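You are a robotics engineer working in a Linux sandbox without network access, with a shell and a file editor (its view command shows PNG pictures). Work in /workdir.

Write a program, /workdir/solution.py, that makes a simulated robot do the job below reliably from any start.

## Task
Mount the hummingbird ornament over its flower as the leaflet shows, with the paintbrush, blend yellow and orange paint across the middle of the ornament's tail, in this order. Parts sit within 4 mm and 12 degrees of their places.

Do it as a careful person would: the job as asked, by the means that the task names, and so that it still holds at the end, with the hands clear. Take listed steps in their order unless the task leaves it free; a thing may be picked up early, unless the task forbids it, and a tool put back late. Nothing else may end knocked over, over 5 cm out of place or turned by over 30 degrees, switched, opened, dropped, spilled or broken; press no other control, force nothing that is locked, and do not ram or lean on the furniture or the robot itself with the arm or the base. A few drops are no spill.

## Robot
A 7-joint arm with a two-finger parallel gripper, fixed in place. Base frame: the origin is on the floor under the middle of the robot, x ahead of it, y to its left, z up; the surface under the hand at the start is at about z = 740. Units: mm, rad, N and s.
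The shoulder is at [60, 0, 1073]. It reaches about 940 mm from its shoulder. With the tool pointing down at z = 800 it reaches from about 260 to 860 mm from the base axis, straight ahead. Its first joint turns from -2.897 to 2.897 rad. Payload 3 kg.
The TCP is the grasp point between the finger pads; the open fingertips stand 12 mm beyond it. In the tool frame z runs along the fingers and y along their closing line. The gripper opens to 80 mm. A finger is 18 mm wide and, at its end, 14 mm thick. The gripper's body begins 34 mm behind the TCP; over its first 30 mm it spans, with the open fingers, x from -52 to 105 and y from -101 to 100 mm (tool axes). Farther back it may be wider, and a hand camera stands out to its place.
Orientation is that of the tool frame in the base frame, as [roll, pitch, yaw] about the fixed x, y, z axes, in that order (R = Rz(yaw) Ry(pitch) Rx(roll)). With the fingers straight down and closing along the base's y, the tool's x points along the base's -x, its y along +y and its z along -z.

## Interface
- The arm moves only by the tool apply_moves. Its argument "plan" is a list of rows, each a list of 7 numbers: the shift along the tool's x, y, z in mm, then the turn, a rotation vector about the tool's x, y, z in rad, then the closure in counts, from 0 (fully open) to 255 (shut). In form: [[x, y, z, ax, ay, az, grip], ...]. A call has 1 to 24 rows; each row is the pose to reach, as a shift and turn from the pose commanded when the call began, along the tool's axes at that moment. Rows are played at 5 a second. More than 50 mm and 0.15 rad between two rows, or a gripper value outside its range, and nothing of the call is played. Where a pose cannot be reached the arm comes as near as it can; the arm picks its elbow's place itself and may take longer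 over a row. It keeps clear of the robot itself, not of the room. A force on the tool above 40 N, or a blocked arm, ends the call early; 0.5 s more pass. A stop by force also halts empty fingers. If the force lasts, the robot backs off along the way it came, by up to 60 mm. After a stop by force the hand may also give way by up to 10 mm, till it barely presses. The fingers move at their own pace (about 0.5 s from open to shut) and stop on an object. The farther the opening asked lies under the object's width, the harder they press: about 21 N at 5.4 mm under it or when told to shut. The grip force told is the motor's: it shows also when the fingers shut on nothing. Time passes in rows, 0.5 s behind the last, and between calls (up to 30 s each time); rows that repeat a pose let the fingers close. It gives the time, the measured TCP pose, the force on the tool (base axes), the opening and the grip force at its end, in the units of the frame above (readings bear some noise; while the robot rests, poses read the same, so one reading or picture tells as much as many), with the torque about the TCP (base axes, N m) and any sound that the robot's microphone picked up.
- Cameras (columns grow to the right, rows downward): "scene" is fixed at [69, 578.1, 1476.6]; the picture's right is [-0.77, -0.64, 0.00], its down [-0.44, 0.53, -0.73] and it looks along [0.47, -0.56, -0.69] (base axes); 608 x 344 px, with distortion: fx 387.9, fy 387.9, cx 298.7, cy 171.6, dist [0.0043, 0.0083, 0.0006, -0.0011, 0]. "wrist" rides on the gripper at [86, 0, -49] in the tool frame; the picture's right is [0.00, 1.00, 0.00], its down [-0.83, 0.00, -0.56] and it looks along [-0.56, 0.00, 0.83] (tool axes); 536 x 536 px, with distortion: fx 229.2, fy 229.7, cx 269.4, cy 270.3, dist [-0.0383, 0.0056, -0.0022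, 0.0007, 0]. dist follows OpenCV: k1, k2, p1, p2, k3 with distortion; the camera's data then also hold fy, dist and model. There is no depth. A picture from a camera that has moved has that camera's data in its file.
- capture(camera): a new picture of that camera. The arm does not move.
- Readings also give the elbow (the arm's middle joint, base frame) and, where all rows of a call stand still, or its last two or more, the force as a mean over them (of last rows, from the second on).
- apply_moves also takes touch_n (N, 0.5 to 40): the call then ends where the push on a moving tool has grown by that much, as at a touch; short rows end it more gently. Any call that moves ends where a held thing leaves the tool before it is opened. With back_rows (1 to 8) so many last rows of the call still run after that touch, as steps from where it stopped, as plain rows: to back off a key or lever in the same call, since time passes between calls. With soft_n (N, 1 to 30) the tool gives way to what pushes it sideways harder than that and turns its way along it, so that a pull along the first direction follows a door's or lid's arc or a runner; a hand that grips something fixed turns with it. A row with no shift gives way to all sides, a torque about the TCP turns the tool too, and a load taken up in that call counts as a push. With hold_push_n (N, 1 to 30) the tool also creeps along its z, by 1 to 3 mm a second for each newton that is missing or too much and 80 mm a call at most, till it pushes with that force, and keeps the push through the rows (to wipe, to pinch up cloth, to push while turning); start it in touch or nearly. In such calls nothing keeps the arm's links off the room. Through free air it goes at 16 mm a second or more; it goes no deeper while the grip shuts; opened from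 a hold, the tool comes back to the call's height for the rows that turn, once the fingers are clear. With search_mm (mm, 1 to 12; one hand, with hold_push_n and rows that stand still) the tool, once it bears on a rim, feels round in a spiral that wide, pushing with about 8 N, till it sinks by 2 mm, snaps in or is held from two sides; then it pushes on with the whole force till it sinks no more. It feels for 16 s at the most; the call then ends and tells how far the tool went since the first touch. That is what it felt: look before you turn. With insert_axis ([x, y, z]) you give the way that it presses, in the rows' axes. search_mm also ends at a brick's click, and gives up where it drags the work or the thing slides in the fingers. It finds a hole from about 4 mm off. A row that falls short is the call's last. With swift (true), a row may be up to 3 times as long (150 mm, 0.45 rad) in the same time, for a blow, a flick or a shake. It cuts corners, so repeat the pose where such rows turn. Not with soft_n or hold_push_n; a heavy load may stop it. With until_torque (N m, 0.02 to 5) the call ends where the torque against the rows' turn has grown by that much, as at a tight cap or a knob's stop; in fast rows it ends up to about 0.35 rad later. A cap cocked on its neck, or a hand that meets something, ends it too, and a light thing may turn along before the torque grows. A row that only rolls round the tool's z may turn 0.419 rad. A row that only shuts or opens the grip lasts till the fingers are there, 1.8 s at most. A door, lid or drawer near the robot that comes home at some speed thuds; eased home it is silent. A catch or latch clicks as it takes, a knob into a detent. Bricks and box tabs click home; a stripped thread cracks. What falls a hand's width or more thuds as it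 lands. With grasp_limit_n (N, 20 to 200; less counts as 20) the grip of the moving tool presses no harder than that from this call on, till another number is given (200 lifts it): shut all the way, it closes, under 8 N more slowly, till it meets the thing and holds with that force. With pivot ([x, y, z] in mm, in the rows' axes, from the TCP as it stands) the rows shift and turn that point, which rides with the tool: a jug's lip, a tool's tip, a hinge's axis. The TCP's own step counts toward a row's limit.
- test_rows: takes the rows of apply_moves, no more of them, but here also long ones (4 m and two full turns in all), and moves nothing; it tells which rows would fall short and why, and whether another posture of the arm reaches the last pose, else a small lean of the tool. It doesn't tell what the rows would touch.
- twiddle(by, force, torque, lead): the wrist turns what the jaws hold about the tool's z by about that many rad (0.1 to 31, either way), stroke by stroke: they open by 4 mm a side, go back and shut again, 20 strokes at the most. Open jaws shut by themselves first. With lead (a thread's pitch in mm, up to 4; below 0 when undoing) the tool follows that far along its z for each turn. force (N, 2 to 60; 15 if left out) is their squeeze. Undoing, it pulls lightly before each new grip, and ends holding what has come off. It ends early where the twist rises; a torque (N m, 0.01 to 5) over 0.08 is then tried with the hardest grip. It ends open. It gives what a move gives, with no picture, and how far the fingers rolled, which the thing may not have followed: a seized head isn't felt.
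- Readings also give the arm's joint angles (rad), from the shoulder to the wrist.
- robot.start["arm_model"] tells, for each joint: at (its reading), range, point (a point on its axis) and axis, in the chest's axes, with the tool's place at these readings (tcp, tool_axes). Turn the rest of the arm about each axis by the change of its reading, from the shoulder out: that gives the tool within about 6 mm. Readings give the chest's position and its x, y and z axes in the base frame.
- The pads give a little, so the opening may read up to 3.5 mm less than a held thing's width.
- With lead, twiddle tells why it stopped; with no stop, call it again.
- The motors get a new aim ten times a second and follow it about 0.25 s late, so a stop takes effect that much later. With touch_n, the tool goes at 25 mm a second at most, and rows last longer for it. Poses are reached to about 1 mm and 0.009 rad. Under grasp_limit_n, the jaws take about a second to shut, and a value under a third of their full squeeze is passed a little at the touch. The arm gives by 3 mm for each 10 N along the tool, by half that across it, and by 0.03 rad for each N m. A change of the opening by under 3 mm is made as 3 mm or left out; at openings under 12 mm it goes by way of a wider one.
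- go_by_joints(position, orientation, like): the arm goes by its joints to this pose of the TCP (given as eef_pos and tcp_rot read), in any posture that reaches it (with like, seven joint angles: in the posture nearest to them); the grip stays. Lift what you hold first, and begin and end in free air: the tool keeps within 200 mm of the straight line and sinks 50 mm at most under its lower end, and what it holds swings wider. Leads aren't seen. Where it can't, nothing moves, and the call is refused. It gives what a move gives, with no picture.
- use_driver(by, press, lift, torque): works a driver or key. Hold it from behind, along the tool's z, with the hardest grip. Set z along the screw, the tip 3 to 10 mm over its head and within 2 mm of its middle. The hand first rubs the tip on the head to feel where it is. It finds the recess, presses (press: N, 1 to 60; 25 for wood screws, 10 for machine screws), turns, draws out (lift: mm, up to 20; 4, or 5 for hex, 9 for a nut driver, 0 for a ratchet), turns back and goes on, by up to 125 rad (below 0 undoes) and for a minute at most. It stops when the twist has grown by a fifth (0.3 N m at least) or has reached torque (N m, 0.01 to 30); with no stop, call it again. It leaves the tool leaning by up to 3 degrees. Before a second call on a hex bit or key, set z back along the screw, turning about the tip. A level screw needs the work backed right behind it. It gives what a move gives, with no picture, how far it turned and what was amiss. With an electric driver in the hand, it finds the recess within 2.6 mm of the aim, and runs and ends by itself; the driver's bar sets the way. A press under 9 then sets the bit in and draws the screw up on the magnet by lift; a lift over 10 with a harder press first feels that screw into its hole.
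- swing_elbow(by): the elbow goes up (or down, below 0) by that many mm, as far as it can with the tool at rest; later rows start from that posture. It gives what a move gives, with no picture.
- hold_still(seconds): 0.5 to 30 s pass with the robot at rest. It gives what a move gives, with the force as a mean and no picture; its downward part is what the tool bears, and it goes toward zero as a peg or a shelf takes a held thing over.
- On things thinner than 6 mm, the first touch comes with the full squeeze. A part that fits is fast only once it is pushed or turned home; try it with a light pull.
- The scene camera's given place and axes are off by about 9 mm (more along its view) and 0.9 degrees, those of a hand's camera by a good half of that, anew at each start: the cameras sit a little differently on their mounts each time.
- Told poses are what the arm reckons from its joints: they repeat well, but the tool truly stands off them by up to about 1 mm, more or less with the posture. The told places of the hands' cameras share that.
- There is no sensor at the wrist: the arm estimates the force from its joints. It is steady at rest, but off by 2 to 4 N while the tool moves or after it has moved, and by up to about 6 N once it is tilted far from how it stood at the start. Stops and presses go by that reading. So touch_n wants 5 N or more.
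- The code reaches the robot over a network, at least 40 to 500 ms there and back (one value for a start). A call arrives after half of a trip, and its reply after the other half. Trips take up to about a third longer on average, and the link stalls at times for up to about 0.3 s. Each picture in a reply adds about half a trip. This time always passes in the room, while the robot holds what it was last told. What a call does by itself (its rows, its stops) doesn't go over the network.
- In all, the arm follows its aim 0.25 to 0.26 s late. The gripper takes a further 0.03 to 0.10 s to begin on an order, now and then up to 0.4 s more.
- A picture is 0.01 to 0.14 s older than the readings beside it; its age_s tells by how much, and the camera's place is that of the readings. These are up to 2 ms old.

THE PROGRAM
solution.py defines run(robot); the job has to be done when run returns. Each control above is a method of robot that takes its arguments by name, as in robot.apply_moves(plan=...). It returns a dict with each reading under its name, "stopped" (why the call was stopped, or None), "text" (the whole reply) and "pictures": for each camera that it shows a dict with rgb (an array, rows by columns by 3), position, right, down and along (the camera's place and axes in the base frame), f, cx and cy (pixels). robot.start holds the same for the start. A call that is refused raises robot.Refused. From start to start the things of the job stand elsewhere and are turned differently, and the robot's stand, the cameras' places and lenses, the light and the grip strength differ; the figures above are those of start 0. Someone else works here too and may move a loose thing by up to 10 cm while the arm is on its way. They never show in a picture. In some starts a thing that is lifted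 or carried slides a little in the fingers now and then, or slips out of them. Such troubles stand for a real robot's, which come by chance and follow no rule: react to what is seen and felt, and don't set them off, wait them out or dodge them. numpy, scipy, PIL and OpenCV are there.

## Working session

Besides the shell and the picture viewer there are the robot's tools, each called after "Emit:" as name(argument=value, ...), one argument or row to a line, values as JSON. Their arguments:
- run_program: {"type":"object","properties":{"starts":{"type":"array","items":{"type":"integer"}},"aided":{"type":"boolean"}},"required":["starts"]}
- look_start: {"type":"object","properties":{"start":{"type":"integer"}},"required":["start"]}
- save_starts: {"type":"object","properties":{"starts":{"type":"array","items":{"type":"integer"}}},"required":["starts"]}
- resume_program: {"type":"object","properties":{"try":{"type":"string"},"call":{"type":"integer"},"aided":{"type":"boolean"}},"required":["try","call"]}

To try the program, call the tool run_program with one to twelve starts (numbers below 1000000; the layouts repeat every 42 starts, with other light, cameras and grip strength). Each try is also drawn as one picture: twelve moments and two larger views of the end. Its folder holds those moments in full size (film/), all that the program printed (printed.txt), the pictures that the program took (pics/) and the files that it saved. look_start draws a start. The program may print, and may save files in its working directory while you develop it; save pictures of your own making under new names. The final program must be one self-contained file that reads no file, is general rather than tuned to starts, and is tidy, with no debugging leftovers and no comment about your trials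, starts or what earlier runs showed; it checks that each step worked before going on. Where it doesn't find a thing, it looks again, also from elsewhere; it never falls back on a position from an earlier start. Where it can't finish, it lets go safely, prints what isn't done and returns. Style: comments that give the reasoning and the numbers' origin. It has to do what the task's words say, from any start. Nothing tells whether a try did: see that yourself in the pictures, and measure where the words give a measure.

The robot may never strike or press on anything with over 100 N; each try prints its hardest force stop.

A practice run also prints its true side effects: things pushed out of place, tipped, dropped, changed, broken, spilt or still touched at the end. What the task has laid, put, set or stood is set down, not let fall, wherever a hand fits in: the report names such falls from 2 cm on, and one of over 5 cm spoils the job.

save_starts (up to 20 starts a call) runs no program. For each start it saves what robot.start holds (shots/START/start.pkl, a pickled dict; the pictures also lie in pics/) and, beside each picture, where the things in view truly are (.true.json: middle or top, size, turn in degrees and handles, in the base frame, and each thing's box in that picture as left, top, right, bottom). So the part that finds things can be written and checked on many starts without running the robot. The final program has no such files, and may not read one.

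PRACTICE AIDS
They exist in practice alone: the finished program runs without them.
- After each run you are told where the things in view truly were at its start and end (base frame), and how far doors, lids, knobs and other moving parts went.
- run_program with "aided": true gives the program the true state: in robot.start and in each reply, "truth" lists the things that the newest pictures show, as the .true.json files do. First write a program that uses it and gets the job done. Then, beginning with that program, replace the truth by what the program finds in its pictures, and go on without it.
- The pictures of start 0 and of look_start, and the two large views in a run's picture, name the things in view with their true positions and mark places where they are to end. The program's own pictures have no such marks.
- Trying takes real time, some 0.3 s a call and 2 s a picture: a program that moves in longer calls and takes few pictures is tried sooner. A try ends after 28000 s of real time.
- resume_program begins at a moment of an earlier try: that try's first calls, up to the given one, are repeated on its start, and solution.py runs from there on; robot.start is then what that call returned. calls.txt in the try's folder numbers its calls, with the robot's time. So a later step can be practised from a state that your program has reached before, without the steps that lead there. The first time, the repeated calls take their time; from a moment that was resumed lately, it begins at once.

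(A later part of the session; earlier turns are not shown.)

```bash
cd /workdir; cat src/55_held.py src/72_grasps.py
```

```text
# ---------------------------------------------------------------------------------------------
# What the fingers hold. The pads fix all but three freedoms: a part may slide along them (the
# tool's x and z) and pivot between them (about its y).
# ---------------------------------------------------------------------------------------------

STILL = np.array([0.7, 0.3, 0.7, 0.012, 0.02, 0.012])
SLID = np.array([2.5, 0.3, 2.5, 0.012, 0.15, 0.012])
WOBBLED = np.array([2.5, 1.0, 2.5, 0.07, 0.15, 0.07])
SLIDE_COST = 4.5      # a slide has to explain this many more points of the silhouette


class HeldPart:
    """Finds the held part's pose in one picture. grip is its last known pose in the tool frame;
    behind lists the things (shape, pose) whose colours must not be taken for its own."""

    least_quality = 0.45

    def __init__(self, view, shape, grip, behind):
        self.view, self.shape, self.before = view, shape, view.tool @ grip
        local = apply(grip, shape.cloud) * (1, 0, 1)
        pinched = local[(np.abs(local - 2 * Z) < 10).all(1)]
        self.pads = view.tool @ pose(pinched.mean(0) if len(pinched) else 2 * Z)
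        # Wings and petals are no flat plates, so these also settle out of the pads' plane.
        self.slid = WOBBLED if shape in (BIRD, FLOWER) else SLID
        self.hue = np.max([colour_map(view, name) for name, _, weight in shape.patches if weight > 0.25], 0)
        self.only_own = self.hue * view.unhidden()
        # Faces in the hand's shadow may be too dark to show their colour.
        self.own = np.maximum(self.hue, colour_map(view, "shade"))
        for other, T in behind:
            if other is not PLINTH and apply(inverse(view.camera @ shift(z=20)) @ T, other.corners)[:, 2].min() > 0:
                self.only_own[cv2.dilate(view.silhouette(other.pieces, T), np.ones((5, 5), np.uint8)) > 0] = 0

    def misses(self, T, shifts):
        """For copies of a pose moved by the shifts: how much of the silhouette is not borne out.

        It wants a step in the picture, with the part's colour on its inside only. The three
        freedoms move it up and down the picture, so its level stretches count most."""
        view = self.view
        points, normals, _ = contour(view, self.shape.pieces, T)
        marks, mark_normals = marks_in_view(view, self.shape, T)
        outer = np.arange(len(points) + len(marks)) < len(points)
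        points, normals = np.vstack([points, marks]), np.vstack([normals, mark_normals])
        pixels = view.project(apply(T, points) + np.reshape(shifts, (-1, 1, 3)))
        step = sample(view.image, pixels + 1.5 * normals) - sample(view.image, pixels - 1.5 * normals)
        miss = np.where(outer, 0.6, 0.3) * np.maximum(0, 1 - np.linalg.norm(step, axis=-1) / 20) - 0.15
        if self.shape is not BIRD:
            miss += outer * (1 - sample(self.own, pixels - 2.5 * normals)
                             + 0.6 * sample(self.only_own, pixels + 2.5 * normals))
        return (miss * sample(view.unhidden(), pixels)) @ (0.1 + normals[:, 1] ** 2)

    def slides(self, T):
        """The shifts to be tried, in the pads' frame."""
        focus = self.shape.marks[1].mean(0) if self.shape is BRUSH else self.shape.middle
        sight = unit((self.view.camera[:3, 3] - apply(T, focus)) @ self.pads[:3, :3] * (1, 0, 1))
        # Across the line of sight a mm is 2 px; along it the picture changes little.
        return grid(np.arange(-10, 10.1, 0.8), np.arange(-6, 6.1, 3), 0)[:, :2] @ [np.cross(Y, sight), sight]

    def guesses(self, T, count=4):
        """The likeliest slides and pivots, from a grid over all three."""
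        local, shifts = inverse(self.pads) @ T, self.slides(T)
        lever = np.linalg.norm(apply(local, self.shape.corners)[:, [0, 2]], axis=1).max()
        angles = np.linspace(-0.5, 0.5, 2 * int(lever / 3) + 1)
        changes = np.vstack([np.c_[shifts, np.tile(angle * Y, (len(shifts), 1))] for angle in angles])
        costs = ((changes / self.slid) ** 2).sum(1) + np.concatenate(
            [self.misses(self.pads @ turn(angle * Y) @ local, shifts @ self.pads[:3, :3].T) for angle in angles])
        best = []
        for _ in range(count):
            best.append(changes[costs.argmin()])
            costs[(np.abs(changes - best[-1]) < (3, 1, 3, 1, 0.06, 1)).all(1)] = math.inf
        return best

    def fit(self, height=None):
        """The part's pose in the tool frame, and the fit's quality. height is that of the part's
        origin, if a touch has told it."""
        view, shape, T = self.view, self.shape, self.before
        still = STILL * (3 if shape is BIRD else 1)
        options = []
        for start in [None, np.zeros(6)] + self.guesses(T):
            spread = still if start is None else self.slid
            found, support = fit([view], shape, T, spread, self.pads, (), (4, 3, 2, 2), start, height)
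            change = inverse(self.pads) @ found @ inverse(T) @ self.pads
            oddness = np.sum((np.r_[change[:3, 3], rotvec(change)] / spread) ** 2) + (0 if start is None else SLIDE_COST)
            options.append((self.misses(found, (0, 0, 0))[0] + oddness, found, support))
        _, found, support = min(options, key=lambda option: option[0])
        points = apply(found, shape.patches[0][1])
        points = points[in_sight(view, points)]
        share = sample(self.own, view.project(points)).mean() if len(points) > 2 else support
        return inverse(view.tool) @ found, (support + share) / 2


class HeldRod(HeldPart):
    """Post and stem may slide far along their length, and only their ends tell by how much."""

    least_quality = 0.7

    def __init__(self, view, shape, grip, behind):
        super().__init__(view, shape, grip, behind)
        self.pads = frame(self.pads[:3, 3], self.before[:3, 2], view.tool[:3, 1])
        self.slid = SLID * (0.8, 1, 3, 1, 1, 1)

    def slides(self, T):
        return grid(np.arange(-4, 4.1, 2), 0, np.arange(-27, 27.1, 0.6))

    def misses(self, T, shifts):
        """The side that faces the camera has to show the rod's colour from end to end. An end's
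        own face may not, since at a grazing angle it mirrors the room."""
        view, (half, _, length) = self.view, self.shape.corners.max(0)
        T = frame(T[:3, 3], T[:3, 2], view.tool[:3, 1])
        eye = apply(inverse(T), view.camera[:3, 3])
        front, across = math.copysign(half, eye[0]), np.linspace(-0.5, 0.5, 3) * half

        def seen(image, points):
            pixels = view.project(apply(T, points) + np.reshape(shifts, (-1, 1, 3)))
            return sample(image, pixels), sample(view.unhidden(), pixels)

        def share(image, x, heights):
            return np.multiply(*seen(image, grid(x, across, heights))).mean(-1)

        def step(points, way):
            (a, shown), (b, _) = seen(view.image, points + way), seen(view.image, points - way)
            return np.mean(np.log1p(np.linalg.norm(a - b, axis=-1) / 5) * shown, axis=-1)

        miss = 15 * share(1 - self.hue, front, np.linspace(5, length - 5, 16))
        miss -= 3 * sum(step(grid(front, y, np.linspace(5, length - 5, 12)), 0.6 * Y) for y in (-half, half))
        for end, out in [(0, -1), (length, 1)]:
            facing = out * unit(eye - end * Z)[2]
            outer = -front if facing > 0 else front     # the edge on the silhouette
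            miss += 12 * share(1 - self.hue, front, end - out * np.linspace(0.8, 4, 4))
            miss += 12 * share(self.only_own, outer, end + out * np.linspace(0.8, 4, 4))
            miss += 12 * above(facing, 0.4, 0.05) * share(1 - self.own, np.linspace(-0.7, 0.7, 4) * half, end)
            miss -= sum(2 * step(grid(x, across, end), 0.6 * Z) for x in (front, outer))
        return miss


class HeldBrush(HeldPart):
    def misses(self, T, shifts):
        """The brush runs straight up the picture, so only what changes along it tells its pose:
        its colours, and the steps at both ends of ferrule and bristles."""
        view = self.view

        def seen(image, points):
            return sample(image, view.project(apply(T, points) + np.reshape(shifts, (-1, 1, 3))))

        def share(colour, low, high, z):
            return seen(colour_map(view, colour), grid(np.linspace(low, high, 8), 0, z)).mean(-1)

        miss = (12 * (2 - share("blue", 33, 39.5, 4.2) - share("warm", 41, 47, 4.2))
                + 6 * (share("warm", 90, 96, 0) - share("warm", 83, 89, 0))
                + 6 * (share("blue", -104, -92, 0) - share("blue", -86, -74, 0)))
        for mark in self.shape.marks:
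            step = (seen(view.image, mark + 0.6 * X) - seen(view.image, mark - 0.6 * X)).mean(1)
            miss -= 3 * np.log1p(np.linalg.norm(step, axis=-1) / 5)
        return miss


# ---------------------------------------------------------------------------------------------
# How each part may be held, and where it goes
# ---------------------------------------------------------------------------------------------

# tool: the tool's pose in the part's frame, once the fingers are shut.
Grasp = collections.namedtuple("Grasp", "tool width opening cost skew", defaults=[0.0])
MOVING_ONLY = 3.0   # grasps of this cost are not firm enough for mounting
APPROACH = 45.0     # the hand comes in, and leaves, along its fingers over this length
EMPTY = 1.2         # the opening reads less than this on nothing; a wing is 3 mm thick
GRIP_FORCE = 25.0   # more than the jaws give; asking for a limit makes them close gently


def entry(grasp):
    """The tool's pose in the part's frame before the fingers shut."""
    return grasp.tool @ shift(z=3) @ turn(grasp.skew * X) @ shift(z=-3)


def grasps_at(shape, centre, closing, width, cost=0.0, depths=(0, 4), depth_cost=0.04):
    """All ways to pinch a shape at one spot: from all round the closing line, with the camera
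    on either side, and with the spot some depths out from the TCP towards the fingertips."""
    found = []
    opening = max(width + 12, 18)
    fingers = finger_boxes(opening) + finger_boxes(width + 6)
    start = np.cross(closing, X if abs(unit(closing)[0]) < 0.7 else Y)
    for side, roll, depth in itertools.product((1, -1), range(0, 360, 10), depths):
        tool = frame(centre, start, side * np.asarray(closing)) @ turn(roll * DEG * Y) @ shift(z=-depth)
        points = apply(inverse(tool), shape.cloud)
        if (box_distance(HAND_BOXES, points) > 3 and box_distance(fingers, points) > 0.5
                and all(box_distance(fingers[:4], points + back * Z) > 1 for back in (12, 24, 36))):
            found.append(Grasp(tool, width, opening, cost + depth_cost * (depth - depths[0])))
    return found


def bird_grasps():
    """Best is a wing near its root, where it is broad and a push on the peg has little lever.
    Head, tail and peg serve to move it, where it lies so that no wing can be had."""
    def normal(plate):
        return np.linalg.svd(plate - plate.mean(0))[2][2]

    tail = np.array(TAIL)[:, :3]
    found = (grasps_at(BIRD, (20, 0, 31), Y, 19, MOVING_ONLY, (3, 6))
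             + grasps_at(BIRD, tail.mean(0), normal(tail), 3, MOVING_ONLY, (2, 7))
             + grasps_at(BIRD, tail.mean(0), Y, 21, MOVING_ONLY + 0.5, (2, 7))
             + [g for d in (X, Y) for g in grasps_at(BIRD, 7 * Z, d, 5, MOVING_ONLY, (4, 8))])
    for wing, out in itertools.product(np.array([RIGHT_WING, LEFT_WING])[..., :3], (0.35, 0.55)):
        spot = (1 - out) * wing[[1, 6]].mean(0) + out * wing[[3, 4, 5]].mean(0)
        found += grasps_at(BIRD, spot, normal(wing), 3, (out - 0.35) / 2, (0, 4, 9))
    return found


def brush_grasps():
    """For painting it is held near its middle, with the bristles in the camera's view. Only the
    handle's line of contact with the pads keeps it from pivoting, so that should be long.
    It pivots towards the camera, so it had better lean away from it at first."""
    found, along = [], np.linspace(-15, 15, 61)[:, None] * X
    for x, lean, depth, side in itertools.product((10, 22, -2, -14, 34, 46, -30, -46, -62, -76),
                                                  (0, 10, 20, 30, -15, -30), range(3, 13), (math.pi, 0)):
        tool = shift(x) @ turn((math.pi - lean * DEG) * Y) @ turn(side * Z) @ shift(z=-depth)
        contact = apply(inverse(tool), along + x * X)
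        length = 0.5 * np.sum((np.abs(contact[:, 0]) < 9) & (contact[:, 2] < 11))
        firm = side and lean >= 0 and -14 <= x <= 22
        if length > 8 and (firm or (depth in (4, 7, 9, 10) and lean % 15 == 0)):
            width = np.interp(x, (-89, 10, 52), (5, 10, 8.4))
            cost = abs(x - 10) / 80 + (19 - length) / 20 + 0.04 * depth + abs(lean - 20) / 80
            found += [Grasp(turn(roll * DEG * X) @ tool, width, width + 9, cost + abs(roll) / 25 + MOVING_ONLY * (not firm))
                      for roll in (0, -12, 12)]
    return found


@functools.cache
def grasps_of(shape):
    """Post and stem are held as low as leaves their top in the camera's view. The greater depths
    are for parts that lie on the table. The widths are the openings read when holding each part."""
    level = [np.array([math.cos(a), math.sin(a), 0]) for a in np.arange(8) * math.pi / 8]
    if shape is POST:
        return [g for d in (X, Y) for z, cost in [(68, 0), (78, 0.2)]
                for g in grasps_at(shape, z * Z, d, 14, cost, (0, 7, 10, 13))]
    if shape is STEM:
        return [g for d in (X, Y) for z, cost in [(46, 0), (56, 0.2), (22, 0), (12, 0.2)]
                for g in grasps_at(shape, z * Z, d, 8, cost, (0, 9.5, 13, 17))]
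    if shape is LEAF:
        # Along the leaf, one finger stands over the blade, which then cannot droop. A leaf on its
        # edge is taken by the faces with the hole.
        return (grasps_at(shape, 8 * Z, Y, 16, 0.1, (5.5, 7.5, 9.5, 12), 0.15)
                + grasps_at(shape, 9 * Z, X, 16, 0, (8, 9.5, 11), 0.15)
                + grasps_at(shape, 5 * Z, Y, 16, MOVING_ONLY, (7, 10, 13))
                + grasps_at(shape, 6.5 * Z, Z, 13, MOVING_ONLY, (7, 10, 13)))
    if shape is FLOWER:
        return ([g for d in level[1::2] for g in grasps_at(shape, 27 * Z, d, 42, 0, (0, 3, 6))]
                + [g for d in level for g in grasps_at(shape, 6 * Z, d, 20, 0.5, (6, 9))])
    return bird_grasps() if shape is BIRD else brush_grasps()


@functools.cache
def makeshift_grasps_of(shape):
    """Grasps for tight places: on the flower's rim wherever its petals point, and on wing or tail
    coming in askew, so that the closing fingers turn the bird straight."""
    if shape is FLOWER:
        return [g for a in np.arange(0, 180, 7.5) * DEG
                for g in grasps_at(shape, 27 * Z, (math.cos(a), math.sin(a), 0), 44, MOVING_ONLY, (3, 9))]
    found = []
    for grasp, angle in itertools.product(grasps_of(shape), (-24, -12, 12, 24)):
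        if grasp.width == 3:
            skewed = grasp._replace(opening=24, cost=MOVING_ONLY + grasp.cost + abs(angle) / 20, skew=angle * DEG)
            points = apply(inverse(entry(skewed)), shape.cloud)
            if all(box_distance(HAND_BOXES + finger_boxes(24), points + back * Z) > 1 for back in (0, 15, 30)):
                found.append(skewed)
    return found


def fits_over_table(T, grasp):
    return T[2, 2] < 0.1 and height_of(HAND_BOXES, T) > 4 and height_of(finger_boxes(grasp.opening), T) > 0.7


def pose_cost(T, grasp, points, margin=2.0):
    """The cost of gripping or letting go at this tool pose; inf if the hand cannot."""
    if not fits_over_table(T, grasp) or posture(shift(z=60) @ T) is None:
        return math.inf
    least, worst = math.inf, 0.0
    for back in (0, 15, 30, APPROACH):
        there = T @ shift(z=-back)
        room = clearance(there, grasp.opening, points, table_under_fingers=False)
        if room < margin + 2 * (back == APPROACH):
            return math.inf
        least, worst = min(least, room), max(worst, strain(there))
    return worst + 0.5 * angle_between(T[:3, 2], -Z) ** 2 + 0.06 * max(0.0, 7 - least)


# holder: what it goes into or onto. place: its seat in the holder's frame, as the leaflet shows.
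# travel: how far it slides from the first contact to the seat. turns: what leaves it the same.
Seat = collections.namedtuple("Seat", "holder place travel turns")
HOLE_DEPTH, FLOWER_SOCKET, POST_SOCKET = 16.0, 12.0, 17.5
QUARTERS = [turn(k * 90 * DEG * Z) for k in range(4)]
SEATS = {
    "post": Seat("plinth", shift(*POST_HOLE, PLINTH_TOP - HOLE_DEPTH), HOLE_DEPTH, QUARTERS),
    "stem": Seat("plinth", shift(*STEM_HOLE, PLINTH_TOP - HOLE_DEPTH), HOLE_DEPTH,
                 QUARTERS + [T @ end_over_end(STEM_LENGTH) for T in QUARTERS]),
    "lower leaf": Seat("stem", shift(z=HOLE_DEPTH), STEM_LENGTH - HOLE_DEPTH, [np.eye(4)]),
    "upper leaf": Seat("stem", shift(z=HOLE_DEPTH + LEAF_HEIGHT) @ turn(-90 * DEG * Z),
                       STEM_LENGTH - HOLE_DEPTH - LEAF_HEIGHT, [np.eye(4)]),
    "flower": Seat("stem", shift(z=STEM_LENGTH - FLOWER_SOCKET), FLOWER_SOCKET,
                   [turn(k * 45 * DEG * Z) for k in range(8)]),
    "bird": Seat("post", shift(z=POST_LENGTH - POST_SOCKET), POST_SOCKET, [np.eye(4)]),
}
```

```bash
cd /workdir; cat dev/trace.py; cat dev/f6.py; cat dev/f4.py; cat dev/q3.py
```

```text
import pickle,time,builtins
TF=open('trace.txt','w'); NOTES=[]; NTRY=collections.Counter()
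def print(*a):
    s=' '.join(map(str,a)); TF.write(s+'\n'); TF.flush()
    if s.startswith(('Could not','Not done','CRASH','DEV','The ornament','pictures','    WATCH','  PUT DOWN')): NOTES.append(s[:110] if not s.startswith('  PUT') else s[2:].split('[')[0])
    if s.startswith('    try'): NTRY[TAG[0][7:]]+=1
    if s.startswith('  COAT'): NTRY[s.split()[1]]+=1
LOG=[]; TAG=['survey']; T0=time.time()
np.set_printoptions(precision=2,suppress=True,linewidth=170)
TN={'leaflet':'leaflet','plinth':'slate plinth','block':'drying block','post':'oak post','stem':'flower stem','dish':'paint dish','rest':'brush rest','brush':'paintbrush','flower':'clay flower','lower leaf':'clay leaf','upper leaf':'clay leaf','bird':'hummingbird ornament'}
JOB=[None]
def f6(T): return f"{T[:3,3].round(2).tolist()} {(rotvec(T)/DEG).round(1).tolist()}"
class Spy:
    def __init__(s,r): s.r=r; s.n=0; s.start=r.start; s.Refused=r.Refused
    def __getattr__(s,k):
        f=getattr(s.r,k)
        def g(**kw):
            s.n+=1; r=f(**kw)
            if k=='capture':
                j=JOB[0]
                if kw['camera']=='wrist' and j: LOG.append(dict(tag=TAG[0],n=s.n,pic=r['pictures']['wrist'],last={k:x for k,x in j.arm.reading.items() if k not in('pictures','truth')},truth=r.get('truth'),poses=dict(j.scene.poses),held=j.held,grip=j.grip,error=j.arm.mount.error.copy(),told=j.arm.mount.told.copy(),mounted=list(j.scene.mounted),table=None if j.scene.table is None else j.scene.table.points[j.scene.table.vertices],fixtures=j.scene.fixtures,colour=j.arm.mount.table_colour,extra={k:(tuple(x) if k=='grasp' and x else x) for k,x in vars(j).items() if k in('grasp','home')}))
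            else:
                o={a:b for a,b in kw.items() if a not in('plan','position','orientation','like','insert_axis')}
                if 'grasp_limit_n' in o or 'hold_push_n' in o or (r['stopped'] and ('as much as was asked' not in r['stopped'] or TAG[0][:6]!='insert')) or 'out of reach' in r['text']:
                    print(f"    #{s.n} {k if k!='apply_moves' else len(kw['plan'])} {o} -> z{r['eef_pos'][2]:.1f} gap{r['finger_gap']} F{r['contact_force']} {str(r['stopped'])[:70] if r['stopped'] else ''}"+(' OUT OF REACH' if 'out of reach' in r['text'] else '')+(' | '+r['text'].split('\n')[0][:260] if 'search_mm' in kw else ''))
            return r
        return g
def wrapm(cls,name,before=None,after=None):
    f=getattr(cls,name)
    def g(self,*a,**k):
        x=before(self,*a,**k) if before else None
        r=f(self,*a,**k)
        if after: after(self,r,x,*a,**k)
        return r
    setattr(cls,name,g)
def terr(name,T):
    ts=[t for t in (LOG[-1]['truth'] or []) if t['name']==TN[name]]
    if not ts: return ''
    c=apply(T,SHAPES[name].middle); t=min(ts,key=lambda t:np.linalg.norm(c-t['centre']))
    return f"truth d{(c-t['centre']).round(1).tolist()} yaw{t['yaw']} tilt{t['tilt']} z{t['foot_top_z']}"
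def tag(t): TAG[0]=t
wrapm(Finder,'__init__',after=lambda s,r,x,rob: JOB.__setitem__(0,s))
wrapm(Finder,'overview',before=lambda s: (tag('survey'),print('  overview p',len(LOG))),after=lambda s,r,x: tag('plinth'))
wrapm(Finder,'get_bearings',after=lambda s,r,x: print('bearings',len(LOG),'cam',f6(s.arm.mount.error),'missing',[n for n in SHAPES if n not in s.scene.poses]))
wrapm(Finder,'find',before=lambda s,n,*a: tag('find '+n),after=lambda s,r,x,n,*a: print(f'found {n} p{len(LOG)-1}',s.scene.middle(n).round(0).tolist(),f'tilt {angle_between(s.scene.poses[n][:3,2],Z)/DEG:.0f}',terr(n,s.scene.poses[n])))
wrapm(Handler,'take',before=lambda s,n,g: (tag('take '+n),print(f'  take {n} #{s.arm.robot.n} at',g.tool[:3,3].round(1).tolist(),'z',g.tool[:3,2].round(2).tolist(),'y',g.tool[:3,1].round(2).tolist())))
wrapm(Handler,'put_down',before=lambda s,T: (tag('put '+s.held),print(f'  PUT DOWN {s.held} #{s.arm.robot.n}',f6(T))))
Q=[0]
wrapm(HeldPart,'fit',after=lambda s,r,x,*a: Q.__setitem__(0,r[1]))
def gl(s,x,v,*a):
    d=s.grip@inverse(x); print(f'    grip p{len(LOG)-1} q{Q[0]:.2f}',d[[0,2],3].round(1).tolist(),round(rotvec(d)[1]/DEG,1),terr(s.held,v.tool@s.grip),'felt' if a and a[0] else '')
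wrapm(Handler,'check_grip',before=lambda s,*a: s.grip,after=lambda s,r,x,*a: gl(s,x,*a))
wrapm(Assembler,'enter',before=lambda s,n,w: (tag('insert '+n),print(f'  insert {n} #{s.arm.robot.n}',[(round(c,1),e) for c,_,e in w])))
wrapm(Assembler,'sight_plinth',before=lambda s,v: s.scene.poses['plinth'],after=lambda s,r,x,v: (not r or difference(x,s.scene.poses['plinth'])[0]>1.5) and print('    PLINTH',r,f6(inverse(x)@s.scene.poses['plinth'])))
wrapm(Assembler,'sight',after=lambda s,r,x,n,*a: n!='plinth' and print(f'    sight {n} p{len(LOG)-1} {r[1]:.2f}',f6(inverse(s.seat_pose(n))@r[0]),terr(n,r[0]) if TAG[0][:4]=='conf' else ''))
wrapm(Assembler,'try_mouth',after=lambda s,r,x,n,w,o,*a: print(f'    try #{s.arm.robot.n}',o[:2].round(1).tolist(),'IN' if r is None else f'rim {r:.1f}'))
wrapm(Assembler,'push_home',after=lambda s,r,x,n,w,e: print(f'    home at {s.height_over_seat(n,w):.1f} F{s.arm.force[2]}'))
wrapm(Assembler,'straighten',before=lambda s,n: s.arm.pose,after=lambda s,r,x,n: print('    straightened',((s.arm.pose-x)[:3,3]@s.scene.poses['plinth'][:3,:3]).round(1).tolist()))
wrapm(Assembler,'misplacement',after=lambda s,r,x,n,T: print(f'      off {r[0]:.1f} {r[1]/DEG:.1f}'))
wrapm(Assembler,'confirm',before=lambda s,n: tag('confirm '+n))
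wrapm(Scene,'watch',before=lambda s,*a: dict(s.poses),after=lambda s,r,x,*a: [print('    WATCH moved',n,round(difference(x[n],s.poses[n])[0])) for n in x if x[n] is not s.poses[n]])
wrapm(Painter,'paint',before=lambda s,c: (tag('paint '+c),print('PAINT',c,'#',s.arm.robot.n)))
wrapm(Painter,'lay_coat',before=lambda s,c,k: tag('paint '+c),after=lambda s,r,x,c,k: print('  COAT',c,k,'thin',r))
wrapm(Painter,'hover_over',after=lambda s,r,x,f: print(f'  hover #{s.arm.robot.n} brush dir in face',(r.attitude[:3,0]@f[:3,:3]).round(2).tolist(),f'strain {strain(s.arm.pose):.1f}','aside',r.aside.round().tolist()))
wrapm(Painter,'peek_at_tail',after=lambda s,r,x,c,*a: print(f'    tints p{len(LOG)-1}',np.median(np.nan_to_num(r,nan=-9),0).astype(float).round(1).tolist(),'nan',int(np.isnan(r).sum())))
import traceback
def _attempt(step):
    try: step()
    except Setback as e: return e
    except Exception as e: print('CRASH',traceback.format_exc()[-900:]); return e
Job.attempt=staticmethod(_attempt)
def _tail(s,*a):
    if a and s.held: return
    tag('end')
    for ang in [(100,15,0)]: s.look_at(apply(s.scene.poses['bird'],(-24,0,36)),*ang)
    print('TAILPIC',len(LOG)-1)
wrapm(Job,'stand_clear',before=lambda s: 'bird' in s.scene.mounted and _tail(s))
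_run=run
def final():
    t={}
    for l in LOG:
        leaves=[x for x in l['truth'] or [] if x['name']=='clay leaf']
        t.update({x['name']:x for x in l['truth'] or []})
        if len(leaves)==2: t['l1'],t['l2']=sorted(leaves,key=lambda x:x['centre'][2])
    if 'l1' not in t: return ''
    P=t['slate plinth']; R=turn(-P['yaw']*DEG*Z); s='FINAL'
    for n,nom in {'clay flower':(31,-8,75),'hummingbird ornament':(-27,7,109),'l2':(31,-28,39.5)}.items():
        d=apply(R,np.array(t[n]['centre'])-P['centre'])+(0,0,10)-nom; s+=f" {n.split()[-1][:4]} {np.linalg.norm(d):.1f} t{t[n]['tilt']}"
    return s
def run(robot):
    try: _run(Spy(robot))
    finally:
        pickle.dump(LOG,open('log.pkl','wb')); print('pictures',len(LOG),'real',round(time.time()-T0),'robot',JOB[0].arm.reading['time_s']); builtins.print(' | '.join(NOTES)[-900:],dict(NTRY),final())
exec(open('/workdir/dev/f4.py').read())
for run in sys.argv[1:]:
    tr=open(f'runs/{run}/trace.txt').read(); k=int(re.search(r'tints p(\d+)',tr).group(1))
    J=jobat(run,k); L=pickle.load(open(f'runs/{run}/log.pkl','rb')); J.held='brush'; J.grip=L[k]['grip']; del L
    face=J.scene.poses['bird']@TAIL_FACE; points=J.scene.cloud(); room=J.room()
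    G=inverse(J.grip); print(run,'heading-out',round(wrap(heading(face[:3,0])-heading(face[:3,3]-SHOULDER))/DEG),'r',np.linalg.norm((face[:3,3]-SHOULDER)[:2]).round(),'grip',G[:3,3].round(),G[:3,2].round(2))
    for yaw in (-90,-60,-30,0,30,60,90):
        s=''
        for pitch in (32,40,48,56):
            setup=Setup(face,turn((heading(face[:3,0])+yaw*DEG)*Z)@turn(pitch*DEG*Y),None); T=J.brush_at(setup)
            slant=angle_between(setup.attitude[:3,0],face[:3,2])/DEG-90
            c=min(clearance(T@shift(y=y),J.arm.gap,points,(HANDLE,J.grip)) for y in (0,-8,8)); r=min(room(shift(z=z)@T) for z in (18,29))
            s+=f" | sl{slant:.0f} st{strain(T):.1f} c{c:.0f} r{r:.0f} {'A' if J.step_aside(setup,room) is not None else '-'}"
        print(yaw,s)
__name__='x'
exec(open('/workdir/dev/ld.py').read())
def jobat(run,k):
    L=pickle.load(open(f'runs/{run}/log.pkl','rb')); l=L[k]
    J=Painter.__new__(Painter); sc=J.scene=Scene([69,578,1476]); sc.poses=dict(l['poses']); sc.fixtures=l['fixtures']; sc.table=ConvexHull(l['table']); J.held=None; J.brush_home=None
    J.arm=type('A',(),{})(); J.arm.mount=Mount(l['told']); sc.mounted=list(l['mounted']); J.arm.pose=tcp(l['last']); J.arm.gap=l['last']['finger_gap']
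    return J
def viewsat(run,ks):
    L=pickle.load(open('runs/'+run+'/log.pkl','rb')); m=Mount(L[-1]['told']); m.error=L[-1]['error']; m.calibrated=True; m.table_colour=L[-1]['colour']; V=[]
    for k in ks:
        l=L[k]; v=View(l['pic'],m,l['last']['finger_gap']); v.l,v.truth,v.tag=l,l.get('truth'),l['tag']; V.append(v)
    return V
def f6(T): return f"{T[:3,3].round(1).tolist()} tilt{angle_between(T[:3,2],Z)/DEG:.0f} yaw{heading(T[:3,0])/DEG:.0f}"
__name__='x'
exec(open('/workdir/dev/v3.py').read())
ims=[]
for run in sys.argv[1].split(','):
    V=load2(run); ks=[int(m) for m in re.findall(r'tints p(\d+)',open(f'runs/{run}/trace.txt').read())]+[int(m) for m in re.findall(r'TAILPIC (\d+)',open(f'runs/{run}/trace.txt').read())]
    for k in ks[:int(sys.argv[2])]+ks[-1:]:
        v=V[k]; T=v.l['poses']['bird']; face=T@TAIL_FACE
        st,en=np.swapaxes(STROKES['yellow']*(0.9,0.88),0,1); P=apply(face,np.linspace(st,en,8)@[X,Y])
        r,g,b=np.moveaxis(sample(v.image,v.project(P)),-1,0); hue=(g-b)/np.maximum(r-b,10)
        a,bb,_=[sample(np.float32(c),v.project(P)) for c in chroma(v)]
        print(run[-4:],k,'hue',(100*np.percentile(hue,50,0)).round().astype(int).tolist(),'Y',(-20*np.median(bb,0)).round().astype(int).tolist(),'O',(140*np.median(a,0)).round().astype(int).tolist())
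        Q=grid(np.arange(-42,-12,0.19),np.arange(-14,16,0.19),0); Q[:,2]=36.3-(Q[:,0]+25)*math.tan(18*DEG)
        im=sample(v.rgb,v.project(apply(T,Q)),cv2.INTER_CUBIC).reshape(158,158,3).copy()
        for p in apply(TAIL_FACE,np.linspace(st,en,8)[[0,-1]].reshape(-1,2)@[X,Y]): cv2.circle(im,(int((p[1]+14)/0.19),int((p[0]+42)/0.19)),1,(0,0,255),-1)
        cv2.putText(im,f'{run[-2:]}:{k}',(2,12),0,0.45,(255,0,0)); ims.append(im)
while len(ims)%8: ims.append(0*ims[0])
cv2.imwrite('dev/a.png',np.vstack([np.hstack(ims[i:i+8]) for i in range(0,len(ims),8)])[...,::-1])
```

```bash
cd /workdir; grep -H "take brush" runs/02[78]_*/trace.txt | cut -c6-140 | head -30; grep -H "hover" runs/028_*/trace.txt | awk 'NR%2==0' | cut -c6-140 | head -30; sed -n 1,400p src/30_vision.py | grep -n "^def \|^class \|    def "
```

```text
027_start56/trace.txt:  take brush #219 at [8.4, 0.0, 8.9] z [0.17, 0.0, -0.98] y [0.0, -1.0, 0.0]
027_start73/trace.txt:  take brush #230 at [8.4, 0.0, 8.9] z [0.17, 0.0, -0.98] y [0.0, -1.0, 0.0]
027_start74/trace.txt:  take brush #230 at [-2.0, 1.5, 6.8] z [0.0, -0.21, -0.98] y [0.0, -0.98, 0.21]
027_start78/trace.txt:  take brush #218 at [48.6, 0.0, 9.7] z [-0.26, 0.0, -0.97] y [0.0, 1.0, 0.0]
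027_start78/trace.txt:  take brush #236 at [18.6, 0.0, 9.4] z [0.34, 0.0, -0.94] y [0.0, -1.0, 0.0]
027_start78/trace.txt:  take brush #268 at [16.5, 0.0, 9.5] z [0.5, 0.0, -0.87] y [0.0, -1.0, 0.0]
027_start78/trace.txt:  take brush #297 at [18.9, 0.0, 8.5] z [0.34, 0.0, -0.94] y [0.0, -1.0, 0.0]
027_start82/trace.txt:  take brush #185 at [12.6, 0.0, 9.7] z [-0.26, 0.0, -0.97] y [0.0, -1.0, -0.0]
027_start82/trace.txt:  take brush #204 at [22.0, 0.0, 8.0] z [0.0, 0.0, -1.0] y [0.0, -1.0, 0.0]
027_start95/trace.txt:  take brush #302 at [8.4, 0.0, 8.9] z [0.17, 0.0, -0.98] y [0.0, -1.0, 0.0]
027_start95/trace.txt:  take brush #402 at [6.2, 0.0, 10.3] z [0.34, 0.0, -0.94] y [0.0, -1.0, 0.0]
028_start130/trace.txt:  take brush #216 at [18.6, 0.0, 9.4] z [0.34, 0.0, -0.94] y [0.0, -1.0, 0.0]
028_start133/trace.txt:  take brush #232 at [-46.0, 0.0, 10.0] z [0.0, 0.0, -1.0] y [0.0, 1.0, 0.0]
028_start133/trace.txt:  take brush #248 at [22.0, 0.0, 11.0] z [0.0, 0.0, -1.0] y [0.0, -1.0, 0.0]
028_start133/trace.txt:  take brush #311 at [48.3, 0.0, 8.7] z [-0.26, 0.0, -0.97] y [0.0, 1.0, 0.0]
028_start164/trace.txt:  take brush #185 at [7.6, 0.0, 6.6] z [0.34, 0.0, -0.94] y [0.0, -1.0, 0.0]
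028_start164/trace.txt:  take brush #285 at [6.2, 0.0, 10.3] z [0.34, 0.0, -0.94] y [0.0, -1.0, 0.0]
028_start165/trace.txt:  take brush #289 at [22.0, 0.0, 11.0] z [0.0, 0.0, -1.0] y [0.0, -1.0, 0.0]
028_start75/trace.txt:  take brush #198 at [22.0, 0.0, 8.0] z [0.0, 0.0, -1.0] y [0.0, -1.0, 0.0]
028_start95/trace.txt:  take brush #251 at [-15.7, 0.0, 9.8] z [0.17, 0.0, -0.98] y [0.0, -1.0, 0.0]
028_start95/trace.txt:  take brush #316 at [-15.9, 0.0, 10.8] z [0.17, 0.0, -0.98] y [0.0, -1.0, 0.0]
028_start95/trace.txt:  take brush #356 at [-30.0, 0.0, 10.0] z [0.0, 0.0, -1.0] y [0.0, -1.0, 0.0]
028_start130/trace.txt:  hover #234 brush dir in face [0.75, 0.19, -0.63] strain 0.1 aside [-15.0, 3.0, 18.0]
028_start130/trace.txt:  hover #257 brush dir in face [0.82, 0.23, -0.52] strain 0.0 aside [-15.0, 3.0, 18.0]
028_start130/trace.txt:  hover #280 brush dir in face [0.82, 0.23, -0.52] strain 0.0 aside [-15.0, 3.0, 18.0]
028_start133/trace.txt:  hover #266 brush dir in face [-0.73, 0.02, -0.68] strain 0.0 aside [-15.0, 3.0, 18.0]
028_start133/trace.txt:  hover #286 brush dir in face [-0.73, 0.02, -0.68] strain 0.0 aside [-15.0, 3.0, 18.0]
028_start164/trace.txt:  hover #202 brush dir in face [-0.74, -0.02, -0.67] strain 0.0 aside [8.0, -13.0, 18.0]
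028_start164/trace.txt:  hover #223 brush dir in face [-0.74, -0.02, -0.67] strain 0.0 aside [7.0, -13.0, 18.0]
028_start164/trace.txt:  hover #243 brush dir in face [-0.74, -0.02, -0.67] strain 0.0 aside [7.0, -13.0, 18.0]
028_start164/trace.txt:  hover #262 brush dir in face [-0.74, -0.02, -0.67] strain 0.0 aside [7.0, -13.0, 18.0]
028_start165/trace.txt:  hover #305 brush dir in face [0.85, 0.05, -0.52] strain 0.1 aside [-8.0, -13.0, 18.0]
028_start165/trace.txt:  hover #327 brush dir in face [0.85, 0.05, -0.52] strain 0.1 aside [-7.0, -13.0, 18.0]
028_start75/trace.txt:  hover #213 brush dir in face [0.86, 0.02, -0.51] strain 0.0 aside [-5.0, -14.0, 18.0]
028_start75/trace.txt:  hover #234 brush dir in face [0.86, 0.02, -0.51] strain 0.0 aside [-5.0, -14.0, 18.0]
028_start75/trace.txt:  hover #254 brush dir in face [0.86, 0.02, -0.51] strain 0.0 aside [-5.0, -14.0, 18.0]
7:class Mount:
10:    def __init__(self, told):
17:def told_camera(picture):
22:class View:
25:    def __init__(self, picture, mount, gap=None):
35:    def camera(self):
39:    def tool(self):
43:    def project(self, points, camera=None):
54:    def rays(self, pixels):
59:    def on_plane(self, pixels, z):
63:    def silhouette(self, pieces, T):
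70:    def unhidden(self):
91:def sample(image, pixels, method=cv2.INTER_LINEAR):
104:def rim(pixels, points, spacing):
119:def contour(view, pieces, T, spacing=2.0):
132:def in_sight(view, points, hidden_by=()):
140:def marks_in_view(view, shape, T, spacing=2.0):
148:def outline(view, shape, T, hidden_by=(), spacing=2.0):
158:def find_edges(view, pixels, normals, reach):
176:def twist(x):
180:def adjust(sightings, place, spread, reaches, x=None, also=lambda x: ()):
202:        def misfit(x):
221:def fit(views, shape, T, spread, about=None, hidden_by=(), reaches=(5, 4, 3, 2, 2), start=None, height=None):
228:    def place(x):
231:    def touch(x):
238:def calibrate(views, shape, T):
247:    def place(x):
```

```bash
cd /workdir; sed -n '/^def contour/,$p' src/30_vision.py
```

```text
def contour(view, pieces, T, spacing=2.0):
    """Points of the pieces' joint silhouette (in their frame), its normals in the picture, and
    the number of each point's piece."""
    rims = [rim(view.project(apply(T, piece)), piece, spacing) for piece in pieces]
    owner = np.concatenate([np.full(len(r[0]), k) for k, r in enumerate(rims)])
    points, normals = np.vstack([r[0] for r in rims]), np.vstack([r[1] for r in rims])
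    outside = view.project(apply(T, points)) + 1.5 * normals
    keep = np.ones(len(points), bool)
    for k, (_, _, (sides, offsets)) in enumerate(rims):
        keep &= (owner == k) | ((outside @ sides.T - offsets).max(1) > 0)
    return points[keep], normals[keep], owner[keep]


def in_sight(view, points, hidden_by=()):
    """Which points neither the hand nor one of the things (shape, pose) in hidden_by covers."""
    seen = sample(view.unhidden(), view.project(points)) > 0.99
    for shape, T in hidden_by:
        seen &= ~shape.hides(T, view.camera[:3, 3], points)
    return seen


def marks_in_view(view, shape, T, spacing=2.0):
    """Points on the marks that face the camera, and their normals in the picture."""
    eye = apply(inverse(T), view.camera[:3, 3])
    rims = [rim(view.project(apply(T, mark)), mark, spacing)
            for mark in shape.marks if unit(eye - mark.mean(0))[2] > 0.15]
    return np.vstack([np.empty((0, 3))] + [r[0] for r in rims]), np.vstack([np.empty((0, 2))] + [r[1] for r in rims])


def outline(view, shape, T, hidden_by=(), spacing=2.0):
    """The points of silhouette and marks that are in sight, and their normals in the picture."""
    points, normals, owner = contour(view, shape.pieces, T, spacing)
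    marks, mark_normals = marks_in_view(view, shape, T, spacing / 2)
    points = np.vstack([points[owner < shape.outlined], marks])
    normals = np.vstack([normals[owner < shape.outlined], mark_normals])
    seen = in_sight(view, apply(T, points), hidden_by)
    return points[seen], normals[seen]


def find_edges(view, pixels, normals, reach):
    """How far along each normal the strongest nearby colour step lies, and whether there is one."""
    steps = np.arange(-reach - 1, reach + 1.01, 0.25)
    lines = pixels[:, None] + steps[:, None] * normals[:, None]
    across = (normals[:, ::-1] * (1, -1))[:, None]
    profile = sum(sample(view.image, lines + k * across, cv2.INTER_CUBIC) for k in (-0.8, 0, 0.8)) / 3
    slope = np.linalg.norm(profile[:, 4:] - profile[:, :-4], axis=2)
    steps = steps[2:-2]
    peaks = (slope[:, 2:-2] >= slope[:, 1:-3]) & (slope[:, 2:-2] > slope[:, 3:-1])
    nearness = np.exp(-0.5 * (steps[2:-2] / (0.8 * reach)) ** 2)
    best = 2 + np.argmax(np.sqrt(slope[:, 2:-2]) * peaks * nearness, axis=1)
    rows = np.arange(len(pixels))
    left, top, right = (slope[rows, best + k] for k in (-2, 0, 2))
    vertex = np.clip(0.5 * (left - right) / np.minimum(left - 2 * top + right, -1e-6), -1, 1)
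    # Grain alone gives slopes of up to about 3 grey levels a pixel.
    return steps[best] + 0.5 * vertex, peaks[rows, best - 2] & (top > 4)


def twist(x):
    return shift(*x[:3]) @ turn(x[3:6])


def adjust(sightings, place, spread, reaches, x=None, also=lambda x: ()):
    """Gauss-Newton fit of parameters to the edges seen, held to zero by their spread.

    sightings lists (view, shape, hidden_by); place(x) gives each one's shape and camera pose.
    also(x) gives further misfits, scaled like pixels.
    Returns the parameters and the share of the outline that has an edge within a pixel."""
    spread = np.asarray(spread, float)
    free = np.flatnonzero(spread)
    x = np.zeros(len(spread)) if x is None else np.array(x, float)
    support = 0.0
    for reach in reaches:
        marks, count = [], 0
        for (view, shape, hidden_by), (T, camera) in zip(sightings, place(x)):
            points, normals = outline(view, shape, T, hidden_by)
            pixels = view.project(apply(T, points), camera)
            offsets, found = find_edges(view, pixels, normals, reach)
            marks.append((view, points[found], normals[found], ((pixels * normals).sum(1) + offsets)[found]))
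            count += len(points)
        edges = sum(len(m[1]) for m in marks)
        if edges < 12:
            return x, 0.0

        def misfit(x):
            return np.concatenate([(view.project(apply(T, points), camera) * normals).sum(1) - seen
                                   for (view, points, normals, seen), (T, camera) in zip(marks, place(x))]
                                  + [also(x)])

        residual = misfit(x)
        jacobian = np.stack([(misfit(x + 1e-4 * np.eye(len(x))[k]) - residual) / 1e-4 for k in free], 1)
        step = np.zeros(len(free))
        for _ in range(6):
            # Cauchy weights. Neighbouring points share their errors, so each counts as 1.5 px.
            weight = 1 / (1 + ((residual + jacobian @ step) / (0.25 * reach)) ** 2) / 1.5 ** 2
            weight[edges:] = 1 / 1.5 ** 2
            step = -np.linalg.solve((jacobian.T * weight) @ jacobian + np.diag(spread[free] ** -2),
                                    (jacobian.T * weight) @ residual + x[free] / spread[free] ** 2)
        x[free] += step
        support = np.sum(np.abs(residual + jacobian @ step)[:edges] < 1.0) / count
    return x, support


def fit(views, shape, T, spread, about=None, hidden_by=(), reaches=(5, 4, 3, 2, 2), start=None, height=None):
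    """Refines a pose. spread: how far it may shift along and turn about the axes of `about`
    (by default the base's axes at the shape's origin); zero holds that freedom fixed.
    start is a first guess of that change, and height one that a touch has told for the origin."""
    about = pose(T[:3, 3]) if about is None else about
    local = inverse(about) @ T

    def place(x):
        return [(about @ twist(x) @ local, view.camera) for view in views]

    def touch(x):
        return [] if height is None else [((about @ twist(x) @ local)[2, 3] - height) / 0.3]

    x, support = adjust([(view, shape, hidden_by) for view in views], place, spread, reaches, start, touch)
    return about @ twist(x) @ local, support


def calibrate(views, shape, T):
    """Fits the hand camera's true place, together with a known shape standing on the table.

    Each view also gets a small freedom of its own, for the arm's posture-dependent error."""
    mount = views[0].mount
    spread = [6, 6, 10, DEG, DEG, DEG] + [20, 20, 0.4, 0, 0, 0.2]
    spread += [0.3, 0.3, 0.3, 0.08 * DEG, 0.08 * DEG, 0.08 * DEG] * len(views)
    before = mount.error

    def place(x):
        return [(T @ twist(x[6:12]), view.told @ before @ twist(x) @ twist(x[12 + 6 * k:]))
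                for k, view in enumerate(views)]

    x, support = adjust([(view, shape, ()) for view in views], place, spread, (12, 9, 6, 4, 3, 2, 2))
    mount.error = before @ twist(x)
    return T @ twist(x[6:12]), support
```

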